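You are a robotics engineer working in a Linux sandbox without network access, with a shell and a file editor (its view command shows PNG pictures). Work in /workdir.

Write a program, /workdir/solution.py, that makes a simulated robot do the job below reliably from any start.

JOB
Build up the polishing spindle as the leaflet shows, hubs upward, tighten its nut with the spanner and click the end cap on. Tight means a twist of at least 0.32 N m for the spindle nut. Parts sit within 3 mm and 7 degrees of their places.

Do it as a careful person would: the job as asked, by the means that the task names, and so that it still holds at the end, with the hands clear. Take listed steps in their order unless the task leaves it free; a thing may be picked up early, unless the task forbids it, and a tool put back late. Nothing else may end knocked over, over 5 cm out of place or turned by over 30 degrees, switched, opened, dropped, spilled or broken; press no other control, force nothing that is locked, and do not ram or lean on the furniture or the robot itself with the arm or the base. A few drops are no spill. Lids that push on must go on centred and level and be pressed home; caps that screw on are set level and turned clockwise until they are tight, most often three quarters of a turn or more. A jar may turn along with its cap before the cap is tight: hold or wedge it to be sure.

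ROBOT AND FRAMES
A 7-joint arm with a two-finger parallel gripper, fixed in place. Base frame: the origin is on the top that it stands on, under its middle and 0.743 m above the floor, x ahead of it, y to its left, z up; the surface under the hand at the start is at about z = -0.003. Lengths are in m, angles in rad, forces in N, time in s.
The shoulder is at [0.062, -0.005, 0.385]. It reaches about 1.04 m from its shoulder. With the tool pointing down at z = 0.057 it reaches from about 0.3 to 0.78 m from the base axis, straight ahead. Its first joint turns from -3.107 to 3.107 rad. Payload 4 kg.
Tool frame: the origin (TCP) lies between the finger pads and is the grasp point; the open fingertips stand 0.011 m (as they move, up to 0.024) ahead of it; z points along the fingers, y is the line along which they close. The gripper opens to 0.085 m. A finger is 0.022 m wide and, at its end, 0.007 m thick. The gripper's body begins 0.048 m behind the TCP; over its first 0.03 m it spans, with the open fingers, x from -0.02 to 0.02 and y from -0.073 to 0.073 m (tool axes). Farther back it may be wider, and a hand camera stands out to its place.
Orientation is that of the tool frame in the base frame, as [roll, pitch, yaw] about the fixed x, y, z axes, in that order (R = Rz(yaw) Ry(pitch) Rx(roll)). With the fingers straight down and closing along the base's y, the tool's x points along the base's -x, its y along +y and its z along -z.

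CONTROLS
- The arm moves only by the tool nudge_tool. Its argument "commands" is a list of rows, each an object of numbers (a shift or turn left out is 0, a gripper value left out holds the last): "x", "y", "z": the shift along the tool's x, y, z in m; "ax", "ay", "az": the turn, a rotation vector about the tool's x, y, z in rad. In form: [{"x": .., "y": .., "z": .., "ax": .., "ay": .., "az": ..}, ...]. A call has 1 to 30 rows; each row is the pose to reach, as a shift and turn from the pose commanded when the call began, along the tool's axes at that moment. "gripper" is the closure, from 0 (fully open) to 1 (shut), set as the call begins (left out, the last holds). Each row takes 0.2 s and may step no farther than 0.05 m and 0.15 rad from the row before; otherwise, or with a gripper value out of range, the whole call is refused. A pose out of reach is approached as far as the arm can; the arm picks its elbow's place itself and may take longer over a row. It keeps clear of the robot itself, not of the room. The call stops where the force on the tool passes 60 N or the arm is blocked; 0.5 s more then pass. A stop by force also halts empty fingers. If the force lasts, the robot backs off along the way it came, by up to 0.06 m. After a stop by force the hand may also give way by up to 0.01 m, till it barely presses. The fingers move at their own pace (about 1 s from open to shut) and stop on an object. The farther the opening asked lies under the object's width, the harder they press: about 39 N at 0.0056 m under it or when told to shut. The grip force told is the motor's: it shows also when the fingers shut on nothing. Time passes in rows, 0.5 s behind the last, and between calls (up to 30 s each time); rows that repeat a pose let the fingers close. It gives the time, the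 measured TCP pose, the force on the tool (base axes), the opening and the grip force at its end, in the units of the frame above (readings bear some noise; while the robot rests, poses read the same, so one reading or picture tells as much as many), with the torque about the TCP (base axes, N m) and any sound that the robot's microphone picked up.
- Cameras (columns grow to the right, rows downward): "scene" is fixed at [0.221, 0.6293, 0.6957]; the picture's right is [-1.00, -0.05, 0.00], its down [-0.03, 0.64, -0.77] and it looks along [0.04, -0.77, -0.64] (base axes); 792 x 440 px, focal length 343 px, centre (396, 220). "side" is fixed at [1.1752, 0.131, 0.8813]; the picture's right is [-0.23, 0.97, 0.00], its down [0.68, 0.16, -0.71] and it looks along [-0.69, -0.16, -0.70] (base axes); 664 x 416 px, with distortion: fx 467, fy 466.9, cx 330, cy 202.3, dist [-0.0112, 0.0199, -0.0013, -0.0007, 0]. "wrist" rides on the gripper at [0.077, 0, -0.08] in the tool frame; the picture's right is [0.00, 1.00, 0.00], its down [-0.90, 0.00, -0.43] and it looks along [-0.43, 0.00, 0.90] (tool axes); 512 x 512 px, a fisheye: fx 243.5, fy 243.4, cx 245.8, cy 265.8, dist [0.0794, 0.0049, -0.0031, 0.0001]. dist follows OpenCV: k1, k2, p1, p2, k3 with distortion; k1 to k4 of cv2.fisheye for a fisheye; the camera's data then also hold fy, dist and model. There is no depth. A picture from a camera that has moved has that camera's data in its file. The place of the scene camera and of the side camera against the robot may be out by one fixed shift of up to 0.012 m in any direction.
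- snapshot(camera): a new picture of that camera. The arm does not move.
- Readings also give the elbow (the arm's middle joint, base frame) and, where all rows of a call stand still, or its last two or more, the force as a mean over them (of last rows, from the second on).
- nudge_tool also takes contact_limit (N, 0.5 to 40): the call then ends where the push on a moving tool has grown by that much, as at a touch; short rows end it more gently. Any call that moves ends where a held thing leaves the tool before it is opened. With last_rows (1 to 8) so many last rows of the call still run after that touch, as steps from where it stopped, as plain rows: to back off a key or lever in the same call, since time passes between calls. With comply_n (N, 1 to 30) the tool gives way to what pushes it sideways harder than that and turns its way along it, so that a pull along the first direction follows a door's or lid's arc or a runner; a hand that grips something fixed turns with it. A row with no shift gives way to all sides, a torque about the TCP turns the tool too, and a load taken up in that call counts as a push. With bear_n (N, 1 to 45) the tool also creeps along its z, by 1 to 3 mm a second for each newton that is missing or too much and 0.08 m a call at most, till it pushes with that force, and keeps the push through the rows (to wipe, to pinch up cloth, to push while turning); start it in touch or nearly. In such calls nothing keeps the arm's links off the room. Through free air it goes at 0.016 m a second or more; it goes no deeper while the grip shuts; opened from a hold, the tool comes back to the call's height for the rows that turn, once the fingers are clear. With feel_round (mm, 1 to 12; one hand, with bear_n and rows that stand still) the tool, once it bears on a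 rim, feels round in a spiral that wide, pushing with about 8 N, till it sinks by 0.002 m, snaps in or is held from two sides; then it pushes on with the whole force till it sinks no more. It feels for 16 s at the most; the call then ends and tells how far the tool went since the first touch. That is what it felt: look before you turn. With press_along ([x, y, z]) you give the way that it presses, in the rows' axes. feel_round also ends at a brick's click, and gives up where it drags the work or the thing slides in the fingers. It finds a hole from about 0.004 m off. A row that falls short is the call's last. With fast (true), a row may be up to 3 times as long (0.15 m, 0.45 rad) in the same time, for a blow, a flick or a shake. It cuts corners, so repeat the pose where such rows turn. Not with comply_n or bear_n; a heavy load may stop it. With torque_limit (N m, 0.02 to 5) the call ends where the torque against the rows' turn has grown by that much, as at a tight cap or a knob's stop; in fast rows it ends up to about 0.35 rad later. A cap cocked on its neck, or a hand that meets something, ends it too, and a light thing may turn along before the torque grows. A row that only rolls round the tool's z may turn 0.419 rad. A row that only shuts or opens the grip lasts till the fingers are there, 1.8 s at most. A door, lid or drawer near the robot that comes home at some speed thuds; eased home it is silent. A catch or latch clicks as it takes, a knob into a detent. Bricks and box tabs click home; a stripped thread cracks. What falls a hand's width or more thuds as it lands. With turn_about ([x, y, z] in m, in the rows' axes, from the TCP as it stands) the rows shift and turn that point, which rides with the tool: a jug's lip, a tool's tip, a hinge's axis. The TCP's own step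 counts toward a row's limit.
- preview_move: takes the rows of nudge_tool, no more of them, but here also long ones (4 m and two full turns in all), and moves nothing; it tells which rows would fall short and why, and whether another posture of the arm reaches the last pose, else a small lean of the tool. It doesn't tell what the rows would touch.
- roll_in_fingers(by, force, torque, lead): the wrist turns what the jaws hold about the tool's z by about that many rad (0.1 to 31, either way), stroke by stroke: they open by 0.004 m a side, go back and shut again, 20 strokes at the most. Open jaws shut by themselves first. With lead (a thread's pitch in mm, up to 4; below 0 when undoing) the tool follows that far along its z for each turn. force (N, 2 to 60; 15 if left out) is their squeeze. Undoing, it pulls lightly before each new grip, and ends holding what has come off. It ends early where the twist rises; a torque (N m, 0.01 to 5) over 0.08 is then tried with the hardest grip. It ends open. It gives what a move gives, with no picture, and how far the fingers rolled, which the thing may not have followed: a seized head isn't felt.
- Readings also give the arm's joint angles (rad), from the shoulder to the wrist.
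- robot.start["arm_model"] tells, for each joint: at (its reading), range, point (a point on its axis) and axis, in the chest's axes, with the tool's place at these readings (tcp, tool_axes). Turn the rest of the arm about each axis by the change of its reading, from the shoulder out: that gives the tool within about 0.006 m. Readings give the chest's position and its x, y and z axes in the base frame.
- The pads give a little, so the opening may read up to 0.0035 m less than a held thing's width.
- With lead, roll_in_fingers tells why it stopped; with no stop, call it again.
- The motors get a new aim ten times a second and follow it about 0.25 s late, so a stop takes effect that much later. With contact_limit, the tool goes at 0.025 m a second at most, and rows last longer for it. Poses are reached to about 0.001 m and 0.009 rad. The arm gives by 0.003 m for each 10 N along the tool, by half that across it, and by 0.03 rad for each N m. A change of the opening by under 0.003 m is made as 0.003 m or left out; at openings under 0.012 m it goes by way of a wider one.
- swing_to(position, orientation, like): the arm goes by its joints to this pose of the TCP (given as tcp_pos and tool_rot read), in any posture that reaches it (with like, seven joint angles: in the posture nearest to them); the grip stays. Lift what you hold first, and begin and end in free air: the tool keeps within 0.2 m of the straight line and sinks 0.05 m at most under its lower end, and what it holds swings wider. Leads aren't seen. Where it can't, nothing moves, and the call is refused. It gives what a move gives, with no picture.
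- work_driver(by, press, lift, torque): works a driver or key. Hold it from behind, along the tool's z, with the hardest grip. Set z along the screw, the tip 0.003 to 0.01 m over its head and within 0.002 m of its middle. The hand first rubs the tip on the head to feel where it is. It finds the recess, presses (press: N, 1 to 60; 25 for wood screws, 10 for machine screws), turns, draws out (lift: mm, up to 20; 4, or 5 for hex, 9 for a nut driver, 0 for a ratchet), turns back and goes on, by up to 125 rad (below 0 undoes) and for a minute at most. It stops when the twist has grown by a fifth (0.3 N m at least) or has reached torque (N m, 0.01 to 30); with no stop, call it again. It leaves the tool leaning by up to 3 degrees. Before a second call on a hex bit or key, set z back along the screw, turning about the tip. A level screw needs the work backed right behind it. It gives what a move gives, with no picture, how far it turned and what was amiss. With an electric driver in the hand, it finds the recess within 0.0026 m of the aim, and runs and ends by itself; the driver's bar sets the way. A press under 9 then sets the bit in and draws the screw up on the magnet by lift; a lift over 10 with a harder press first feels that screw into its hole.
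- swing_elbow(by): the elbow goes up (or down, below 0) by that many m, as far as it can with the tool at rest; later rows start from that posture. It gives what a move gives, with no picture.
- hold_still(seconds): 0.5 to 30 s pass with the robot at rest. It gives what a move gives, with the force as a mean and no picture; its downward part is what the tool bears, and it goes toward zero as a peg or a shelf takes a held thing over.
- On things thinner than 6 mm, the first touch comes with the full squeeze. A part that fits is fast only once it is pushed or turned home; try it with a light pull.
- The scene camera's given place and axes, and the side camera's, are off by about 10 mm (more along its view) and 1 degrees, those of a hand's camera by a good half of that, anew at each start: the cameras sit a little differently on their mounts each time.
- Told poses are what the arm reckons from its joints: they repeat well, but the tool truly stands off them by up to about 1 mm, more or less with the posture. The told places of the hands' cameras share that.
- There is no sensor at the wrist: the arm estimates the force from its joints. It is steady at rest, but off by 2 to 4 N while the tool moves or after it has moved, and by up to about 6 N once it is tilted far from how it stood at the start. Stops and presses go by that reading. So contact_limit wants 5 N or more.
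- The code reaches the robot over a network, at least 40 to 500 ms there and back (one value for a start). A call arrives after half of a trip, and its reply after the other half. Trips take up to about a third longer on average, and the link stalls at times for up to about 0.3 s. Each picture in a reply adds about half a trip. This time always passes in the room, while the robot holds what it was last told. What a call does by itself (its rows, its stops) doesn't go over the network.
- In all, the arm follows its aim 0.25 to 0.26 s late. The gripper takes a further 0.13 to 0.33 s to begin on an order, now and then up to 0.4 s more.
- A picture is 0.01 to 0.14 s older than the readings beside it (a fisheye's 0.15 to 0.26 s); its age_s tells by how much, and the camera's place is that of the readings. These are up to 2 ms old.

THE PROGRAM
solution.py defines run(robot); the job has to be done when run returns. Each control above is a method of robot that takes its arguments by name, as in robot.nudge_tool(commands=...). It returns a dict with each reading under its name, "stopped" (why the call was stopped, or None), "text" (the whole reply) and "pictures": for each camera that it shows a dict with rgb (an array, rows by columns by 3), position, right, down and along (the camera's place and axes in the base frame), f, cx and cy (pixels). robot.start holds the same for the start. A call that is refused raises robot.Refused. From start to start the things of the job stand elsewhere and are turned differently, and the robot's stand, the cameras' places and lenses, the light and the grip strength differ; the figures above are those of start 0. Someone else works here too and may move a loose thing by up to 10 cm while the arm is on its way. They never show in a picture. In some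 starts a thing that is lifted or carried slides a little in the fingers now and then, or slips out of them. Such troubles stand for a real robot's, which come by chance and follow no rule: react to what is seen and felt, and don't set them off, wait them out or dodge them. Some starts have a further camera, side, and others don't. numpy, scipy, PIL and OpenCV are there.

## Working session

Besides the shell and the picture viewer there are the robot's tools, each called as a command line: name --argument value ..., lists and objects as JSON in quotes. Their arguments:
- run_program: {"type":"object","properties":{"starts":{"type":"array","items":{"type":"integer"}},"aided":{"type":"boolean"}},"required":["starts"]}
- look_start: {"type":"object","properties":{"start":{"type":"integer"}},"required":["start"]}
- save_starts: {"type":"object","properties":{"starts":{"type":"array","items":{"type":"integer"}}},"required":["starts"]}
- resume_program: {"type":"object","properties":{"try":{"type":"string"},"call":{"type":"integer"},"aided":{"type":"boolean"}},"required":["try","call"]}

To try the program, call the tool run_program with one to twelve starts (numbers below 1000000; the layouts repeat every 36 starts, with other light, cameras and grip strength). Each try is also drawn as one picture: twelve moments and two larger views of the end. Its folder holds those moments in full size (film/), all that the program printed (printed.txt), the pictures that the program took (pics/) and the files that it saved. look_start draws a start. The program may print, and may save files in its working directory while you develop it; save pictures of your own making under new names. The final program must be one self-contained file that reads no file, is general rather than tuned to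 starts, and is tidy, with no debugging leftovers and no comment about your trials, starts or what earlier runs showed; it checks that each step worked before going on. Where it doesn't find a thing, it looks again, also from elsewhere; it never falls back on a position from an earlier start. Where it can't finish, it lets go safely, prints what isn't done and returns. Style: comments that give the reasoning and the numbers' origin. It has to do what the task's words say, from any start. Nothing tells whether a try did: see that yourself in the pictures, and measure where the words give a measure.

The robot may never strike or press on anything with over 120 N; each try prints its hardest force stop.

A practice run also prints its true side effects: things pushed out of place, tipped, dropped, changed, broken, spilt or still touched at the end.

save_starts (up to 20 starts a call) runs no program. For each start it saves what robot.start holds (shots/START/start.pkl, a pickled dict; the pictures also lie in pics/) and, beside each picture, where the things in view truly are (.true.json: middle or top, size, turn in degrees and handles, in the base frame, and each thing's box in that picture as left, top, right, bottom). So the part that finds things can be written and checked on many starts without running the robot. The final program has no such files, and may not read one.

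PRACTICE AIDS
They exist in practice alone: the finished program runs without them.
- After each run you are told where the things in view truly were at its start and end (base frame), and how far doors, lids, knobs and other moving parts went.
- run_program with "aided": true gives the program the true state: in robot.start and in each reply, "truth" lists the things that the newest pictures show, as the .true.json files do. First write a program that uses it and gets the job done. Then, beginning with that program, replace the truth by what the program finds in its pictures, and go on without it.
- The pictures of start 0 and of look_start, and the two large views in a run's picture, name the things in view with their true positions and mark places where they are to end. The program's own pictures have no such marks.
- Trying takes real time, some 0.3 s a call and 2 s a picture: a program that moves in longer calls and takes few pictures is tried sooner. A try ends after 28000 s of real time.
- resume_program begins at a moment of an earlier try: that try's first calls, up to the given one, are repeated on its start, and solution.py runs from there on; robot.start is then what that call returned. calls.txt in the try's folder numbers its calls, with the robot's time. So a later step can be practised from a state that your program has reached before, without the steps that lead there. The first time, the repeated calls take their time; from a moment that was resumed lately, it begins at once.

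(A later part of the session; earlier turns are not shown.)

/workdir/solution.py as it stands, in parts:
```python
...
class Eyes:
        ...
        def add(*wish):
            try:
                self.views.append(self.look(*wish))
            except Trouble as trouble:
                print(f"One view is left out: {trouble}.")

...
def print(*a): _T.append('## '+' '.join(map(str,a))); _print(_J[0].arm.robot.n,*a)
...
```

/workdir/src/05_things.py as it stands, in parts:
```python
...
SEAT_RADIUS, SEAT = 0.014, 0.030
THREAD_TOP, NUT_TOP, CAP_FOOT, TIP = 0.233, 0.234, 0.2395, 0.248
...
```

```bash
cd /workdir && sed -n 425,700p runs/050_start225/trace.txt | cut -c1-150 | awk '!(/^# twist/ && $0==prev) {print} {prev=$0}' | awk '/^# twist/{printf "   %s\n",$0; next}{printf "%s",$0; if($0 !~ /stroke \[/) printf "\n"}' | cut -c1-140 | tail -95; ls runs/050_start225
```

```text
454 992 tighten/stroke [452.4 397.7 245.6] F[-2 2 -1] o18.5     # twist (np.float64(-0.08), -0.01)
455 993 tighten/stroke [454.0 399.2 245.4] F[-0 3 -2] o18.5     # twist (np.float64(-0.07), 0.1)
456 994 tighten/stroke [455.4 400.4 244.9] F[1 3 -2] o18.5     # twist (np.float64(-0.22), 0.09)
457 996 tighten/stroke [456.5 401.8 245.1] F[-1 0 -2] o18.5     # twist (np.float64(0.08), 0.08)
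458 997 tighten/stroke [458.6 403.5 244.7] F[-1 2 -2] o18.5     # twist (np.float64(-0.02), 0.02)
459 998 tighten/stroke [460.3 404.9 245.1] F[-3 2 -0] o18.5     # twist (np.float64(0.24), 0.13)
460 1000 tighten/stroke [461.3 405.7 245.0] F[-0 0 -1] o18.5     # twist (np.float64(0.05), 0.05)
461 1001 tighten/stroke [463.1 407.3 245.1] F[-2 1 -1] o18.5     # twist (np.float64(0.15), 0.06)
462 1002 tighten/stroke [464.8 408.6 244.9] F[-2 3 -1] o18.5     # twist (np.float64(0.08), 0.06)
463 1003 tighten/stroke [465.9 409.7 244.7] F[-4 2 0] o18.5     # twist (np.float64(0.33), 0.1)
464 1005 tighten/stroke [467.7 410.9 244.7] F[-2 3 -1] o18.5     # twist (np.float64(0.15), 0.11)
465 1006 tighten/stroke [469.9 412.3 244.5] F[-3 2 -0] o18.5     # twist (np.float64(0.05), -0.03)
466 1007 tighten/stroke [471.3 413.6 244.6] F[-3 -0 0] o18.5     # twist (np.float64(0.29), 0.02)
467 1008 tighten/stroke [472.9 414.3 244.8] F[-3 1 -1] o18.5     # twist (np.float64(0.27), 0.02)
468 1010 tighten/stroke [474.7 415.4 244.4] F[-4 -0 -0] o18.5     # twist (np.float64(0.46), 0.11)
469 1011 tighten/stroke [476.5 416.6 244.5] F[-4 0 -2] o18.5     # twist (np.float64(0.32), 0.04)
470 1012 tighten/stroke [478.4 417.5 244.5] F[-3 2 -1] o18.5     # twist (np.float64(0.32), 0.08)
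471 1014 tighten/stroke [479.5 418.3 244.2] F[-5 -1 -2] o18.5     # twist (np.float64(0.61), 0.14)
472 1015 tighten/stroke [481.8 419.7 244.7] F[-2 2 -0] o18.5     # twist (np.float64(0.17), 0.06)
473 1016 tighten/stroke [484.2 420.4 244.2] F[-5 0 -1] o18.5     # twist (np.float64(0.71), 0.23)
474 1017 tighten/stroke/come_off [480.8 418.6 244.6] F[0 2 -4] o18.5  
475 1019 tighten/stroke/come_off [464.5 438.3 244.6] F[1 2 -2] o18.5  
476 1022 tighten/stroke [449.5 455.1 304.4] F[1 2 -2] o18.5  477 1027 face_nut/travel/swing/swing_toward [378.4 323.1 305.3] F[2 2 -2] o18.5
479 PIC stroke/face_nut/follow_slot/picture
# follow_slot slot[-94.8 -4.1 -1.4] side 1 pitch -0.1 yaw -5.8 
480 1030 tighten/stroke/face_nut [382.7 323.8 254.8] F[-2 2 -2] o18.5  
482 PIC stroke/face_nut/follow_slot/picture
# follow_slot slot[-95.5 -4.1 -1.7] side 1 pitch 0.1 yaw -4.9 
# see_nut 39.7 0
# face_nut 39.7 0 [0.2 -0.5 234.0] pull 0.7
483 1034 tighten/stroke/engage [402.1 289.2 242.8] F[-2 1 -1] o18.5  
484 1041 tighten/stroke/engage [418.7 334.5 243.2] F[0 1 -2] o17.9  
485 1044 tighten/stroke/engage [426.0 332.9 243.6] F[-1 2 -1] o18.5  
   # twist (np.float64(-0.4), -0.16)
486 1045 tighten/stroke [425.8 335.7 243.0] F[1 0 -2] o18.5     # twist (np.float64(-0.22), -0.14)
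487 1047 tighten/stroke [425.9 336.5 242.8] F[-2 -2 -1] o18.5     # twist (np.float64(0.38), 0.13)
488 1048 tighten/stroke [426.0 336.9 242.7] F[-3 -5 -0] o18.5     # twist (np.float64(0.84), 0.3)
489 1049 tighten/stroke/come_off [424.9 332.6 243.2] F[0 2 -2] o17.9  
490 1051 tighten/stroke/come_off [400.5 328.0 243.2] F[0 2 -4] o17.9  
491 1054 tighten/stroke [378.9 323.8 302.9] F[-0 1 -3] o17.9  # persist ('tighten the nut', True, 491)
493 PIC put_away/follow_slot/picture
# follow_slot slot[-95.1 -4.1 -0.0] side 1 pitch -1.6 yaw -5.9 
494 1059 lay_down/travel/swing/swing_toward [277.7 379.2 241.1] F[-1 2 -3] o17.9  
495 1061 lay_down/travel/swing/swing_toward [130.1 407.1 185.5] F[-1 1 -3] o17.9  
496 1064 put_away/lay_down [130.0 406.7 45.8] F[-1 2 -2] o17.9  
497 1065 put_away/lay_down [130.0 406.7 46.1] F[-1 2 -2] o17.9  
498 1068 put_away/lay_down [130.5 407.0 25.6] F[1 2 -2] o17.9 stopped in row 9: the force on the tool chang 
499 1069 put_away/lay_down/jaws [130.5 406.9 25.6] F[1 2 -2] o36.0  
500 1070 put_away/lay_down/shift [130.3 406.7 46.0] F[1 3 -2] o36.0  
501 1072 put_away/lay_down/shift [126.6 424.6 81.0] F[2 1 -1] o36.0  
502 1073 find_spanner/sweep/look/jaws [127.0 425.0 81.1] F[2 1 -1] o85.2  
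503 1076 look/travel/swing/swing_toward [134.1 394.0 116.8] F[-1 -1 -1] o85.2  
504 1078 look/travel/swing/swing_toward [108.1 377.9 171.4] F[-0 0 -1] o85.2  
505 1080 look/travel/swing/swing_toward [84.4 369.5 197.6] F[0 2 1] o85.2  
507 PIC find_spanner/sweep/look/picture
# find_spanner Spanner(middle=array([0.13 , 0.41 , 0.007]), way=np.float64(1.7453292519943295), score=np.float64(0.3411506245985282))
# persist ('put the spanner back', True, 507)
# persist ("put the spanner's rest back", True, 507)
508 1084 take/pick/approach/jaws [84.2 369.5 197.5] F[1 1 1] o33.1  
509 1086 approach/travel/swing/swing_toward [203.2 276.3 106.1] F[-0 3 1] o33.1  
510 1088 approach/travel/swing/swing_toward [208.1 227.5 76.9] F[0 2 -0] o33.1  
512 PIC set_cap/take/pick/picture
513 1091 set_cap/take/pick/close_on [208.5 229.1 33.8] F[-0 1 0] o33.1  
514 1092 set_cap/take/pick/close_on [208.2 228.7 27.8] F[0 1 -1] o33.1  
515 1095 set_cap/take/pick/close_on [208.9 229.1 15.4] F[1 1 1] o33.1 stopped in row 8: the force on the tool chang 
516 1096 set_cap/take/pick/close_on [208.3 227.6 16.7] F[0 2 1] o33.1  
517 1097 take/pick/close_on/jaws [208.4 227.6 16.8] F[0 2 1] o22.0  
518 1098 set_cap/take/pick/close_on [208.6 228.6 75.9] F[1 2 -1] o22.0  
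# pick end cap at[208 228 -8] off[0.8 -0.0 24.3] lean 0.0
519 1100 carry/travel/swing/swing_toward [344.5 258.4 138.3] F[-1 2 -1] o22.0  
520 1102 carry/travel/swing/swing_toward [391.1 264.0 223.3] F[0 2 -2] o22.0  
521 1104 carry/travel/swing/swing_toward [368.6 278.4 310.4] F[0 -0 -2] o22.0  
522 1106 carry/travel/swing/swing_toward [528.4 328.3 284.5] F[-0 1 -1] o22.0  
523 1107 set_cap/lower_onto_spindle/carry [528.5 328.3 285.7] F[-1 1 -0] o22.0  
525 PIC set_cap/lower_onto_spindle/carry/picture
# carry end cap off[0.8 -0.0 24.3]
526 1110 set_cap/lower_onto_spindle/lead [528.0 328.3 270.3] F[0 2 -1] o22.0  
527 1112 set_cap/lower_onto_spindle/lead [528.0 327.9 257.3] F[-1 2 0] o22.0 stopped in row 2: the force on the tool chang 
# lower_onto_spindle end cap [-0.1 -0.4 1.0] sp[527.8 327.5 -7.5]
528 1113 set_cap/let_go/jaws [527.9 327.9 257.2] F[-1 2 -1] o34.1  
529 1114 set_cap/let_go/back_off/shift [527.8 328.7 316.8] F[-1 2 -1] o34.1  
# persist ('set the cap on the tip', True, 529)
530 1116 press_cap/point_at/jaws [527.8 328.7 316.9] F[-0 2 -2] o0.0  
531 1117 point_at/travel/swing/swing_toward [528.1 327.5 300.6] F[0 1 -2] o0.0  
532 1118 press_cap/point_at [528.0 327.8 298.9] F[-1 1 -1] o0.0  
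533 1122 press_cap/shift [528.1 327.5 275.2] F[-0 1 1] o0.0 stopped in row 16: the force on the tool chan 
534 1124 press_cap/shift [528.1 327.5 275.1] F[-1 -0 5] o0.0  
535 1125 press_cap/shift [528.4 327.7 274.9] F[-2 -1 9] o0.0  
536 1127 press_cap/shift [528.0 327.5 273.9] F[-2 -0 13] o0.0  heard: snap
537 1129 press_cap/back_off/shift [527.6 327.7 326.3] F[0 3 -0] o0.0  
# persist ('click the cap home', True, 537)
538 1131 stand_clear/look/jaws [527.7 327.5 325.9] F[-0 4 -1] o85.2  
539 1133 look/travel/swing/swing_toward [593.2 198.8 337.7] F[-0 0 -1] o85.2  
541 PIC stand_clear/look/picture
## The spindle is built up.
calls.txt
film
film.png
log.pkl
pics
printed.txt
room.pkl
solution.py
trace.txt
```

```bash
cd /workdir && cat dev/hook.py && cat src/80_job.py
```

```text
# ======== development hook
import pickle,sys,time,traceback
np.set_printoptions(suppress=True,precision=4,linewidth=250)
_T=[]; _L=[]; _J=[]
def _f(x,n=1,k=1): return '['+' '.join('%.*f'%(n,v*k) for v in np.ravel(x))+']'
class Proxy:
    def __init__(s,r): s.r=r; s.start=r.start; s.Refused=r.Refused; s.n=0; s.truth=None
    def __getattr__(s,name):
        def f(**k):
            st=[fr.name for fr in traceback.extract_stack()[:-1] if fr.name not in('w','call','through','line','<lambda>','persist','run','_run','<module>','main','_run_code','_run_module_as_main')][-4:]
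            r=getattr(s.r,name)(**k); s.n+=1; s.truth=r.get('truth') if name=='snapshot' else s.truth
            _L.append((s.n,name,st,{a:b for a,b in r.items() if a!='pictures'},k))
            if name=='swing_to' and not r['stopped'] and np.abs(np.array(k['like'])-r['joint angles']).max()>.15: _T.append(f"# OTHER POSTURE {_f(k['like'],2)} {r['joint angles']}")
            if name=='snapshot': _T.append(f"{s.n} PIC {'/'.join(st)}")
            elif name!='hold_still':
                ex=[l[:90] for l in r['text'].split('\n') if l.startswith('heard') or 'out of reach' in l or l.startswith('fingers rolled')]
                _T.append(f"{s.n} {r['t']:.0f} {'/'.join(st)} {_f(r['tcp_pos'],1,1e3)} F{_f(r['wrist_force'],0)} o{r['opening']*1e3:.1f} {(r['stopped'] or '')[:45]} {' '.join(ex)}")
            return r
        return f
def _wrap(cls,name,show):
    g=getattr(cls,name)
    def w(self,*a,**k):
        t=time.time(); r=g(self,*a,**k)
        try: _T.append(f'# {name} '+str(show(self,r,*a)))
        except Exception as e: _T.append(f'# {name} ?? {e!r}')
        return r
    setattr(cls,name,w)
def _tr(o,name,near):
    T=[t for t in (o.arm.robot.truth or []) if t['name']==name]
    return min(T,key=lambda t:length(np.array(t['centre'])-near)) if T else None
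def _carry(f,r,*a):
    t=_tr(f,f.held.kind.name,f.underside)
    return f"{f.held.kind.name} off{_f(f.held.offset,1,1e3)}"+(f" err{_f(f.underside-at_height(t['centre'],t['foot_top_z'][0]),1,1e3)} tilt {t['tilt']}" if t else '')
def _sp(s,r,*a):
    t=_tr(s,'spanner',s.arm.place); m=s.arm.place+s.arm.axes@s.middle; ax=s.arm.axes@s.axes
    return f"slot{_f((s.slot-s.gripped[0])@s.axes,1,1e3)} side {s.side} pitch {np.degrees(np.arcsin(ax[2,0])):.1f} yaw {np.degrees(bearing(-ax[:,0])):.1f} "+(f"true yaw {t['yaw']} tilt {t['tilt']} dc{_f((t['centre']-m)@ax,1,1e3)} ft{_f(t['foot_top_z']-m[2],1,1e3)}" if t else '')
def _cal(e,r,*a):
    pickle.dump((e.mount,e.room),open('room.pkl','wb')) if 0 else pickle.dump(_state(),open('room.pkl','wb'))
    return f"{_f(e.mount,1,1e3)} sp{_f(e.room.spindle,1,1e3)} parts {len(e.room.parts)} {e.room.spanner}"
def _state():
    j=_J[0]; r=j.room
    return dict(n=j.arm.robot.n,mount=j.eyes.mount.copy(),joints=j.arm.joints,parts=[(p.kind.name,p.place,p.angle,p.score,p.grain) for p in r.parts],stack=[k.name for k in r.stack],spanner=r.spanner and tuple(r.spanner),rest=r.rest and tuple(r.rest),**{k:getattr(r,k) for k in('z','spindle','plate_angle','board','walls','edges')})
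_S=[]
_wrap(Eyes,'calibrate',_cal)
_wrap(Eyes,'top_of_stack',lambda e,r,v,k:(k.name,r))
_wrap(Eyes,'find_spanner',lambda e,r:e.room.spanner)
_wrap(Fitter,'carry',_carry)
_wrap(Fitter,'pick',lambda f,r,p,l:f"{p.kind.name} at{_f(p.place,0,1e3)} off{_f(f.held.offset,1,1e3)} lean {f.held.lean}")
_wrap(Fitter,'lower_onto_spindle',lambda f,r,seat:f"{f.held.kind.name} {_f(f.underside-at_height(f.room.spindle,seat),1,1e3)} sp{_f(f.room.spindle,1,1e3)}")
_wrap(Tightener,'face_nut',lambda s,r:f"{(np.degrees(s.corner)+30)%60:.1f} {(_tr(s,'spindle nut',s.nut_top) or {}).get('yaw',0)%60} {_f((s.nut_top-s.room.spindle)@about(2,s.corner),1,1e3)} pull {r}")
_wrap(Tightener,'see_nut',lambda s,r,*a:f"{(np.degrees(s.corner)+30)%60:.1f} {(_tr(s,'spindle nut',s.nut_top) or {}).get('yaw',0)%60}")
_wrap(Tightener,'follow_slot',_sp)
_wrap(Tightener,'twist',lambda s,r:(round(r,2),s.arm.reply['ft_torque'][2]))
_wrap(Job,'persist',lambda j,r,st:(_S.append(_state()),st.name,r,j.arm.robot.n)[1:])
_wrap(Job,'__init__',lambda j,r,*a:_J.append(j))
_print=print
def print(*a): _T.append('## '+' '.join(map(str,a))); _print(_J[0].arm.robot.n,*a)
_run=run
def run(robot):
    try: _run(Proxy(robot))
    finally:
        open('trace.txt','w').write('\n'.join(_T)+'\n'); pickle.dump(dict(log=_L,states=_S,start={k:v for k,v in robot.start.items() if k!='pictures'}),open('log.pkl','wb'))
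# ---------------------------------------------------------------- the job

# Without a vital step, those after it cannot be done.
Step = namedtuple("Step", "name do tries vital", defaults=[True])


class Job:
    def __init__(self, robot):
        self.arm = Arm(robot)
        self.room = Room(self.arm.kin)
        self.eyes = Eyes(self.arm, self.room)
        self.fitter = Fitter(self.arm, self.room, self.eyes)
        self.tightener = Tightener(self.arm, self.room, self.eyes)

    def steps(self):
        fitter, tightener = self.fitter, self.tightener
        return [Step("look the bench over", self.eyes.survey, 2),
                Step("measure the bench", self.measure, 4),
                *(Step(f"put on the {kind.name} (step {n})", lambda kind=kind: fitter.stack(kind), 8)
                  for n, kind in enumerate(STACK, 2)),
                Step("run the nut down", fitter.run_nut_down, 8),
                Step("tighten the nut", tightener.tighten, 12),
                Step("put the spanner back", tightener.put_away, 12, vital=False),
                Step("put the spanner's rest back", tightener.return_rest, 4, vital=False),
                Step("set the cap on the tip", fitter.set_cap, 8),
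                Step("click the cap home", fitter.press_cap, 2)]

    def measure(self):
        self.fitter.feel_bench()
        self.eyes.calibrate(z_doubt=1e-5)
        self.eyes.find_spanner()
        self.room.rest = self.room.spanner

    def recover(self, trouble):
        """Empty the hand; if something fell, see where it went."""
        if isinstance(trouble, Slipped):
            if self.tightener.held:
                self.room.spanner = self.room.rest._replace(middle=at_height(self.arm.place, self.room.z + ON_BENCH))
            self.room.fallen.add(self.fitter.wanted)
            self.fitter.held, self.tightener.held = None, False
            next(self.eyes.sweep([self.arm.place]), None)
        elif self.fitter.held:
            self.fitter.set_down()
        elif self.tightener.held:
            self.tightener.lay_down()

    def persist(self, step):
        """Tells whether the step worked in the end."""
        trouble = None
        for attempt in range(step.tries + 1):
            self.room.setbacks = attempt
            try:
                if trouble:
                    self.recover(trouble)
                if attempt < step.tries:
                    step.do()
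                    return True
            except (Trouble, self.arm.robot.Refused) as error:
                print(f"Trying to {step.name}: {error}.")
                trouble = error
        return False

    def stand_clear(self):
        arm, room = self.arm, self.room
        try:
            if self.fitter.held or self.tightener.held:     # no way to its place: lower it where it is
                arm.line(at_height(arm.aim, room.z), contact_limit=8)
            self.eyes.look(room.bench_middle, 0.55, bearing(arm.axes[:, 0]))
        except Trouble as trouble:
            print(f"The hand stays where it is: {trouble}.")


def run(robot):
    job = Job(robot)
    undone, stuck = [], False
    for step in job.steps():
        if stuck or not job.persist(step):
            undone.append(step.name)
            stuck = stuck or step.vital or job.tightener.held
    job.stand_clear()
    print(f"Not done: {'; '.join(undone)}." if undone else "The spindle is built up.")
```

```bash
cd /workdir && ./mk.sh && cp -r src tmp/src_051 && python - <<'E'
import ast,re,collections
s=open('solution.py').read(); t=ast.parse(s)
defs=set()
for n in ast.walk(t):
    if isinstance(n,(ast.FunctionDef,ast.ClassDef)): defs.add(n.name)
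    if isinstance(n,ast.Name) and isinstance(n.ctx,ast.Store): defs.add(n.id)
    if isinstance(n,ast.Attribute) and isinstance(n.ctx,ast.Store): defs.add(n.attr)
    if isinstance(n,ast.alias): defs.add(n.asname or n.name)
use=collections.Counter()
for n in ast.walk(t):
    if isinstance(n,ast.Name) and isinstance(n.ctx,ast.Load): use[n.id]+=1
    if isinstance(n,ast.Attribute) and isinstance(n.ctx,ast.Load): use[n.attr]+=1
print('unused',sorted(d for d in defs if not use[d]))
for f in ast.walk(t):
    if isinstance(f,ast.FunctionDef):
        loads={n.id for n in ast.walk(f) if isinstance(n,ast.Name) and isinstance(n.ctx,ast.Load)}
        st={n.id for n in ast.walk(f) if isinstance(n,ast.Name) and isinstance(n.ctx,ast.Store)}|{a.arg for a in f.args.args}
        u=st-loads-{'_','self'}
        if u: print(f.name,u)
print(max(map(len,s.split('\n'))))
E
grep -n -i -E "truth|open\(|pickle|imwrite|trial|earlier run|start [0-9]|debug|TODO|print\(" solution.py; cat src/00_head.py src/05_things.py src/25_find.py
```

```text
unused ['SEAT_RADIUS', '_', 'box_mean', 'run']
130
1025:    def in_the_open(self, view, part):
1097:                print(f"One view is left out: {trouble}.")
1222:                    and room.in_the_open(view, new)):
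1998:                print(f"Trying to {step.name}: {error}.")
2009:            print(f"The hand stays where it is: {trouble}.")
2020:    print(f"Not done: {'; '.join(undone)}." if undone else "The spindle is built up.")
"""Build up the polishing spindle, tighten its nut with the spanner, click the cap on."""
from collections import namedtuple

import cv2
import numpy as np
from scipy import ndimage
from scipy.optimize import least_squares
from scipy.sparse.csgraph import dijkstra
from scipy.spatial.transform import Rotation

UP = np.array([0.0, 0.0, 1.0])
OPEN = 0.0855      # the jaws' opening at a closure of 0


class Trouble(Exception):
    """A step did not work out."""


class Slipped(Trouble):
    """What the hand held has left it."""


# ---------------------------------------------------------------- geometry

def turn(vector):
    """Rotation matrix (or a stack of them) of a rotation vector."""
    return Rotation.from_rotvec(vector).as_matrix()


def turned(matrices, vectors):
    """Each vector turned by its own matrix."""
    return np.einsum("nij,nj->ni", matrices, vectors)


def turn_vector(matrix):
    return Rotation.from_matrix(matrix).as_rotvec()


def about(axis, angle):
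    """Rotation about coordinate axis 0, 1 or 2; angle may be an array."""
    return turn(np.multiply.outer(angle, np.eye(3)[axis]))


def level(angle):
    """Level unit vector(s) with this bearing."""
    angle = np.asarray(angle, float)
    return np.stack([np.cos(angle), np.sin(angle), 0 * angle], -1)


def bearing(vector):
    return np.arctan2(vector[..., 1], vector[..., 0])


def length(vector):
    return np.linalg.norm(vector, axis=-1)


def apart(a, b):
    """Distance as seen from above."""
    return length(np.asarray(a)[..., :2] - np.asarray(b)[..., :2])


def wrap(angle, period=2 * np.pi):
    return (angle + period / 2) % period - period / 2


def at_height(point, z):
    return np.array([point[0], point[1], z])


def hand_axes(heading, lean):
    """Tool axes with level jaws. The camera is on the side of the heading; with lean > 0 the
    fingers point that way too, which brings the camera on top."""
    return about(2, heading) @ about(1, -np.asarray(lean, float)) @ np.diag([1.0, -1.0, -1.0])


# ---------------------------------------------------------------- the things
# Sizes and colours of the kit, as measured in calibrated pictures of the wrist camera.

# radius, height: the top face, whose side is where the part is gripped (a wheel's hub).
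# rim, rim_height: the widest portion. tint: the top's colour against the bench, see View.
Kind = namedtuple("Kind", "name radius height rim rim_height tint")
COLLAR = Kind("shaft collar", 0.019, 0.012, 0.019, 0.012, (-0.9, -0.16, -0.23))
FLANGE = Kind("flange", 0.026, 0.009, 0.026, 0.009, (0.58, -0.15, -0.2))
SPACER = Kind("spacer", 0.012, 0.018, 0.012, 0.018, (0.2, 0.05, 0.85))
WASHER = Kind("thrust washer", 0.015, 0.008, 0.015, 0.008, (0.0, 0.1, 0.78))
FELT = Kind("felt wheel", 0.02, 0.028, 0.048, 0.016, (0.43, 0.07, 0.13))
BRUSH = Kind("brush wheel", 0.02, 0.028, 0.05, 0.016, (-0.09, 0.83, -0.14))
MOP = Kind("mop wheel", 0.02, 0.028, 0.05, 0.016, (-0.04, -0.49, -0.7))
NUT = Kind("spindle nut", 0.0095, 0.010, 0.011, 0.010, (0.3, -0.13, -0.17))
CAP = Kind("end cap", 0.011, 0.019, 0.011, 0.019, (0.0, 0.68, 0.38))
KINDS = [COLLAR, FLANGE, SPACER, WASHER, FELT, BRUSH, MOP, NUT, CAP]
WHEELS = [FELT, BRUSH, MOP]
BORE = 0.0064
# Rings (radius, height over the middle) that span the parts which are tall enough to topple.
PROFILES = {SPACER: [(0.012, -0.009), (0.012, 0.009)],
            CAP: [(0.011, -0.0095), (0.011, 0.005), (0.007, 0.0095)]}
SURE = 0.45        # sightings that score less may be look-alikes

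# Steps 2 to 14 of the leaflet; 15 is the nut and 16 the cap.
STACK = [COLLAR, FLANGE, FELT, FLANGE, SPACER, FLANGE, BRUSH, FLANGE, SPACER,
         FLANGE, MOP, FLANGE, WASHER]

# The spindle, with heights over the bench.
PLATE_HALF, PLATE_TOP, PLATE_TINT = 0.055, 0.010, (-0.05, -0.25, -0.19)
BOLT_CIRCLE, BOLT_RADIUS, BOLT_TOP = 0.0594, 0.0052, 0.014
SEAT_RADIUS, SEAT = 0.014, 0.030
THREAD_TOP, NUT_TOP, CAP_FOOT, TIP = 0.233, 0.234, 0.2395, 0.248
PITCH = 0.00175    # the coarse pitch of M12, whose nut is 19 mm across the flats

# The spanner, about the middle of its handle, with x toward the ring and z up.
Spanner = namedtuple("Spanner", "middle way score")      # as it lies; way is the bearing of its ring
ON_REST, ON_BENCH = 0.0145, 0.0055                # the height of that middle over the bench
BAR, BAR_WIDTH, BAR_END = 0.045, 0.012, 0.03      # the rest's two crossbars lie at x = +-BAR
RING, RING_TOP, RING_RADIUS, RING_WALL = 0.1025, 0.0055, 0.012, 0.0027
HANDLE = ([-0.055, 0, 0.06, 0.075], [0.0104, 0.009, 0.008, 0.0084])     # x, and half the width
BALANCE = -0.008                   # x of its centre of weight
SLOT, SLOT_ANGLE = np.array([-0.1012, -0.004, 0]), np.radians(16)      # a nut's place in the open end
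SLOT_HALF, JAW_HALF = 0.0099, 0.0042                                    # half the slot's width and depth
SLOT_PLAY = 0.04                                                        # how far it turns freely on a nut, each way
JAW_TIP = np.array([0.012, -SLOT_HALF, 0])                              # the right jaw's, from that place

# The bench, from its front edge: the foot of the upstand along its back, and the wall behind that.
UPSTAND, UPSTAND_TOP, WALL = 0.72, 0.07, 0.77

# The leaflet is a board that leans back from its lower edge.
BOARD_HALF, BOARD_TOP, BOARD_LEAN = 0.21, 0.265, 0.55


class Part:
    """A loose part. place is the middle of its underside, score how sure the sighting is,
    and grain the size of a pixel in it. toppled counts the quarter turns by which it has fallen
    over; angle is then the bearing of its top, and for a nut that of a flat."""

    def __init__(self, kind, place, angle, score, grain, toppled=0):
        self.kind, self.place, self.angle = kind, np.array(place, float), angle
        self.score, self.grain, self.toppled = score, grain, toppled


# ---------------------------------------------------------------- finding things in pictures

def outline_of(kind, angle, toward):
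    """A part's edges about the middle of its top, for a camera that lies in direction toward."""
    if kind is NUT:
        return joined(hexagon(kind.radius, angle), circle(0.006, 18))
    if kind is CAP:
        # Its dome has no edge: what shows is the near half of its foot and the far shoulder.
        points, tangents = circle(0.0107)
        return points - np.outer(np.where(points @ toward > 0, kind.height, 0.0045), UP), tangents
    return joined(circle(kind.radius), circle(BORE, 24))


def match_part(view, kind, top, reach):
    """The best match of a part whose top is expected at top, and the part's angle."""
    def attempt(angle):
        return view.match(top, outline_of(kind, angle, view.place - top), reach), angle

    if kind is not NUT:
        return attempt(0.0)
    return max(map(attempt, np.radians(np.arange(0, 60, 10))), key=lambda found: found[0].share)


def quality(match):
    """Near 1 for an outline that is there at the right size."""
    return match.share * np.exp(-0.5 * ((match.size - 1) / 0.12) ** 2)


def match_seated_nut(view, top):
    """The best match of the nut on the spindle, seen aslant, and the bearing of one of its flats."""
    toward = view.place - top

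    def outline(angle):
        points, tangents = joined(hexagon(NUT.radius, angle), circle(0.006, 18))
        shown = points @ toward > -0.75 * length(points) * length(toward[:2])      # the tip hides the rest
        foot, along = hexagon(NUT.radius, angle)
        near = np.cross(along, UP) @ toward > 0.15 * length(toward)
        corners = NUT.rim * level(angle + (np.arange(6) + 0.5) * np.pi / 3)
        corners = corners[corners @ toward > -0.4 * NUT.rim * length(toward[:2])]
        upright = np.vstack([corners - depth * UP for depth in np.linspace(0.2, 0.8, 4) * NUT.height])
        return joined((points[shown], tangents[shown]), (foot[near] - NUT.height * UP, along[near]),
                      (upright, np.tile(UP, (len(upright), 1))))

    angles = np.radians(np.arange(0, 60, 2))
    matches = [view.match(top, outline(angle), 0.002) for angle in angles]
    shares = np.array([match.share for match in matches])
    return max(matches, key=quality), np.angle(np.sum((shares - shares.min()) ** 4 * np.exp(6j * angles))) / 6


def peaks(score, least, spacing, most):
    """Rows and columns of the highest local maxima."""
    top = (score >= cv2.dilate(score, np.ones((spacing | 1, spacing | 1)))) & (score > least)
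    return np.argwhere(top)[np.argsort(-score[top])[:most]]


def find_parts(view, z):
    """Loose parts on a bench at height z: the right colour, wood round it, the right outline."""
    height = view.place[2] - z
    step = max(height / 200, 0.001)
    uv = view.project(grid(view.place, 1.2 * height + 0.04, step, z + 0.014))
    wood, clear = pixels(view.wood, uv), pixels(view.clear, uv)
    found = []
    for kind in KINDS:
        like = pixels(view.likeness(kind.tint), uv)
        score = (ring_mean(like, -step if kind is CAP else BORE + 0.0005, kind.radius, step)
                 - ring_mean(like, kind.radius + 0.005, kind.radius + 0.010, step))
        if kind is NUT:
            score -= 0.4 * ring_mean(like, -step, 0.003, step)
        score *= np.minimum(ring_mean(wood, kind.rim + 0.005, kind.rim + 0.012, step) / 0.5, 1) * (clear > 0.5)
        for row, column in peaks(score, 0.25, int(2 * kind.rim / step), 8):
            top = view.on_level(uv[row, column], z + kind.height)
            match, angle = match_part(view, kind, top, 0.008)
            fit = quality(match)
            if fit > 0.36:
                place = at_height(view.on_level(match.pixel, top[2]), z)
                found.append(Part(kind, place, angle, fit * score[row, column] ** 0.5, view.pixel_size(top)))
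    return best_of_each_place(found)


def find_toppled(view, z, kind):
    """Parts of this kind that have fallen over: patches of its colour, whose reach in each
    direction is compared with that of the part as it stands and as it may lie."""
    ways, directions = np.radians(np.arange(0, 360, 3)), circle(1, 36)[0][:, :2]
    poses = np.concatenate([about(2, ways) @ about(1, np.pi / 2), [np.eye(3)]])
    shapes = np.vstack([circle(radius, 24, up)[0] for radius, up in PROFILES[kind]]) @ poses.transpose(0, 2, 1)
    like = cv2.resize(view.hue_strength(kind.tint), None, fx=3, fy=3, interpolation=cv2.INTER_CUBIC)
    found = []
    for contour in cv2.findContours(np.uint8(like > 0.3), cv2.RETR_EXTERNAL, cv2.CHAIN_APPROX_NONE)[0]:
        uv = (contour[:, 0] - 1) / 3
        middle = view.on_level(uv.mean(0), z + kind.radius)
        grain = view.pixel_size(middle)
        if grain > 0.002 or len(uv) < 80:
            continue
        # What is left over after a shift and an even swell, which blur brings.
        excess = (uv @ directions.T).max(0) - (view.project(middle + shapes) @ directions.T).max(1)
        fits, misfits = np.linalg.lstsq(np.column_stack([directions, np.ones(36)]), excess.T, rcond=None)[:2]
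        best = misfits.argmin()
        if misfits[best] > 36 * 0.6 ** 2 or abs(fits[2, best]) > 1.5:
            continue
        place = at_height(view.on_level(uv.mean(0) + fits[:2, best], middle[2]), z)
        if misfits[best] < 0.5 * misfits[-1]:
            found.append(Part(kind, place, ways[best], 0.7, grain, toppled=1))
        elif kind is CAP:       # upside down, it shows its dark mouth
            mouth, lip = (pixels(view.tint[..., 0], view.project(place + circle(radius, 12, kind.height)[0])).mean()
                          for radius in (0.003, 0.0085))
            found += [Part(kind, place, 0.0, 0.7, grain, toppled=2)] * bool(mouth < lip - 0.5)
    return found


def best_of_each_place(parts):
    kept = []
    for part in sorted(parts, key=lambda part: -part.score):
        if all(apart(part.place, other.place) > max(part.kind.rim, other.kind.rim) for other in kept):
            kept.append(part)
    return kept


def plan_view(views, image_of, cells):
    """What the views show at the cells, the sharper ones counting for more; 0 where none sees."""
    total, weights = 0, 0.012 ** -2
    for view in views:
        uv = view.project(cells)
        weight = pixels(view.clear, uv) / view.pixel_size(cells) ** 2
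        total, weights = total + weight * pixels(image_of(view), uv), weights + weight
    return np.float32(total / weights)


def box_mean(image, along, across, angle, step):
    """Mean of a top view over a turned rectangle, given by its spans, about each point."""
    cells = grid((0, 0), np.hypot(np.abs(along).max(), np.abs(across).max()) + step, step, 0) @ about(2, angle)
    kernel = 1.0
    for axis, (low, high) in enumerate((along, across)):
        kernel = kernel * np.clip(np.minimum(cells[..., axis] - low, high - cells[..., axis]) / step + 0.5, 0, 1)
    return cv2.filter2D(image, -1, kernel / kernel.sum())


def find_bench(views, z, known_sides=()):
    """The four sides (outward normal, offset) of the rectangle round the wood and the stand."""
    cells = grid((0.3, 0), 1.3, 0.01, z)
    seen = ndimage.binary_opening(plan_view(views, lambda v: v.wood, cells) > 0.45, iterations=2)
    for normal, offset in known_sides:
        seen &= cells @ normal <= offset
    if not seen.any():
        return []
    labels, _ = ndimage.label(seen | (apart(cells, (0, 0)) < 0.25))       # the stand hides the wood round it
    wood = cells[seen & (labels == np.bincount(labels[seen]).argmax())]
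    # Turned the right way, the rectangle has the most wood close along its sides.
    out = wood @ level(np.radians(np.arange(360))).T
    angle = np.radians(((out > out.max(0) - 0.025).sum(0) ** 2).reshape(4, 90).sum(0).argmax())
    points = np.vstack([wood, circle(0.1)[0] + [0.04, 0, 0]])
    return [(normal, (points @ normal).max()) for normal in level(angle + np.arange(4) * np.pi / 2)]


def find_board(views, spots):
    """The leaflet: white all over, with no white round it. spots are places for its lower edge."""
    # Closing wipes the print out. Paper is about 2.5 times as bright as the wood.
    papers = [(np.clip(cv2.morphologyEx(view.tint[..., 0], cv2.MORPH_CLOSE, np.ones((7, 7))) * 3 - 1.1, 0, 1) - 0.3)
              * view.clear for view in views]

    def on_board(across, up):
        return np.column_stack([up * BOARD_TOP * BOARD_LEAN, across * BOARD_HALF, up * BOARD_TOP])

    def best(edges, backs, margin):
        """The best of these poses, judged at points that lie a share margin inside and outside its rim."""
        ticks = np.linspace(margin - 1, 1 - margin, 5)
        inside = on_board(np.tile(ticks, 3), np.repeat([0.06, 0.5, 0.94], 5))
        outside = np.vstack([on_board(np.repeat([-1, 1], 3) * (1 + margin), np.tile([0.1, 0.5, 0.9], 2)),
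                             on_board(ticks, np.full(5, 1.08)), on_board(ticks, np.zeros(5)) - [0.02, 0, 0]])
        points, signs = np.vstack([inside, outside]), np.repeat([1.0, -0.7], [len(inside), len(outside)])
        scores = [sum(pixels(paper, view.project(edges[:, None] + points @ about(2, back).T)) @ signs
                      for view, paper in zip(views, papers)) for back in backs]
        row, column = np.unravel_index(np.argmax(scores), (len(backs), len(edges)))
        return edges[column], backs[row], np.max(scores)

    edge, back, score = best(spots, np.radians(np.arange(0, 360, 12)), 0.09)
    # A shift along its length costs little score, so the wide search is made more than once.
    for step, margin in [(0.012, 0.09)] * 2 + [(0.004, 0.05), (0.002, 0.03)]:
        edge, back, score = best(grid(edge, 4.1 * step, step, edge[2]).reshape(-1, 3), back + 4 * step * np.arange(-4, 5), margin)
        edge, back, score = best(edge + np.outer(step * np.arange(-25, 26), level(back + np.pi / 2)), [back], margin)
    return (edge, back) if score > 7 else None


def find_plate(views, cells, step):
    """Middle and angle of the spindle's green plate."""
    green = plan_view(views, lambda v: v.likeness(PLATE_TINT, (0.3, 0.06, 0.08)), cells + PLATE_TOP * UP)
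    wood = plan_view(views, lambda v: v.wood, cells)
    score = ring_mean(green, 0.03, 0.052, step) * ring_mean(wood, 0.08, 0.1, step)
    if score.max() < 0.15:
        return None
    middle = cells[np.unravel_index(score.argmax(), score.shape)]
    offsets = cells - middle
    corners = green * (np.abs(length(offsets) - 0.066) < 0.01)
    return middle, np.angle(-np.sum(corners * np.exp(4j * bearing(offsets)))) / 4


def find_spanner(view, z):
    """The spanner with its handle at height z, or None. Its steel mirrors any colour, so this goes
    by edges: a ring from which two long edges run off, with wood on both sides."""
    height = view.place[2] - z
    step = max(height / 240, 0.001)
    uv = view.project(grid(view.place, 1.3 * height + 0.06, step, z))
    edges = pixels(vote(np.hypot(length(view.slope_u), length(view.slope_v))), uv)
    rings = ((ring_mean(edges, 0.009, 0.015, step) - ring_mean(edges, 0.02, 0.027, step))
             * np.clip(ring_mean(pixels(view.wood, uv), 0.02, 0.03, step) / 0.5, 0.45, 1) * pixels(view.clear, uv))
    found = [spanner_at(view, view.on_level(uv[row, column], z + RING_TOP))
             for row, column in peaks(rings, 0.05, int(0.03 / step), 25)]
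    return max((spanner for spanner in found if spanner.score > 0.24), key=lambda spanner: spanner.score, default=None)


def spanner_at(view, top):
    """The spanner that fits best with the top of its ring near a point."""
    wall = max(RING_WALL, 2.8 * length(top - view.place) / view.focal[0])     # blur makes it 2.8 pixels at least
    match = view.match(top, joined(circle(RING_RADIUS + wall / 2), circle(RING_RADIUS - wall / 2)), 0.005)
    ring = view.on_level(match.pixel, top[2]) - RING_TOP * UP

    ways, x = np.radians(np.arange(0, 360, 0.25)), np.linspace(-0.04, 0.075, 20)
    along, across = level(ways)[:, None], level(ways + np.pi / 2)[:, None]
    spine, sides = ring + (x - RING)[:, None] * along, []
    for out in (across, -across):
        points = spine + np.interp(x, *HANDLE)[:, None] * out
        uv = view.project(points)
        tangent = view.project(points + 1e-4 * along) - uv
        edge = view.edge(uv, tangent[..., ::-1] * [1, -1] / length(tangent)[..., None])
        wood = pixels(view.wood, view.project(points + 0.012 * out))
        sides.append(vote(edge).mean(1) * np.minimum(wood.mean(1) / 0.6, 1))
    handle = ndimage.gaussian_filter1d(np.sqrt(sides[0] * sides[1]), 1.5, mode="wrap")
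    way = ways[handle.argmax()]
    return Spanner(ring - RING * level(way), way, quality(match) * (handle.max() - np.median(handle)))


def handle_outline(way):
    """The edges of the middle of the spanner's handle."""
    points = [(x, side * np.interp(x, *HANDLE), 0) for x in np.linspace(-0.035, 0.035, 16) for side in (1, -1)]
    return points @ about(2, way).T, np.tile(level(way), (len(points), 1))


def head_outline():
    """The upper edges of the spanner's open end, about the nut's place, with x out of the slot."""
    corners = [[-0.0035, 0, 0] + 0.02 * level(np.radians(np.linspace(40, 130, 15))),
               np.linspace([-0.005, SLOT_HALF, 0], [0.011, SLOT_HALF, 0], 9),
               np.linspace([-0.011, 0.002, 0], [-0.0075, 0.008, 0], 5)]
    points = np.vstack([(line[1:] + line[:-1]) / 2 for line in corners]) + JAW_HALF * UP
    tangents = np.vstack([np.diff(line, axis=0) for line in corners])
    return joined((points, tangents), (points * [1, -1, 1], tangents * [1, -1, 1]))
```

```bash
cd /workdir && python - <<'E'
import re
p='src/25_find.py'; s=open(p).read()
a=s.index('def box_mean'); b=s.index('def find_bench')
open(p,'w').write(s[:a]+s[b:])
p='src/05_things.py'; s=open(p).read()
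s=s.replace("SEAT_RADIUS, SEAT = 0.014, 0.030\nTHREAD_TOP, NUT_TOP, CAP_FOOT, TIP = 0.233, 0.234, 0.2395, 0.248","SEAT, THREAD_TOP, NUT_TOP, CAP_FOOT, TIP = 0.030, 0.233, 0.234, 0.2395, 0.248")
open(p,'w').write(s)
E
./mk.sh && grep -n "SEAT\b\|box_mean\|development" solution.py; python -c "import solution"
```

```text
107:SEAT, THREAD_TOP, NUT_TOP, CAP_FOOT, TIP = 0.030, 0.233, 0.234, 0.2395, 0.248
844:        return self.spindle[2] + SEAT + sum(kind.height for kind in self.stack)
864:                found.append(disc(self.spindle, 0.03, self.z + SEAT))
866:                tops = self.z + SEAT + np.cumsum([kind.height for kind in self.stack])
```

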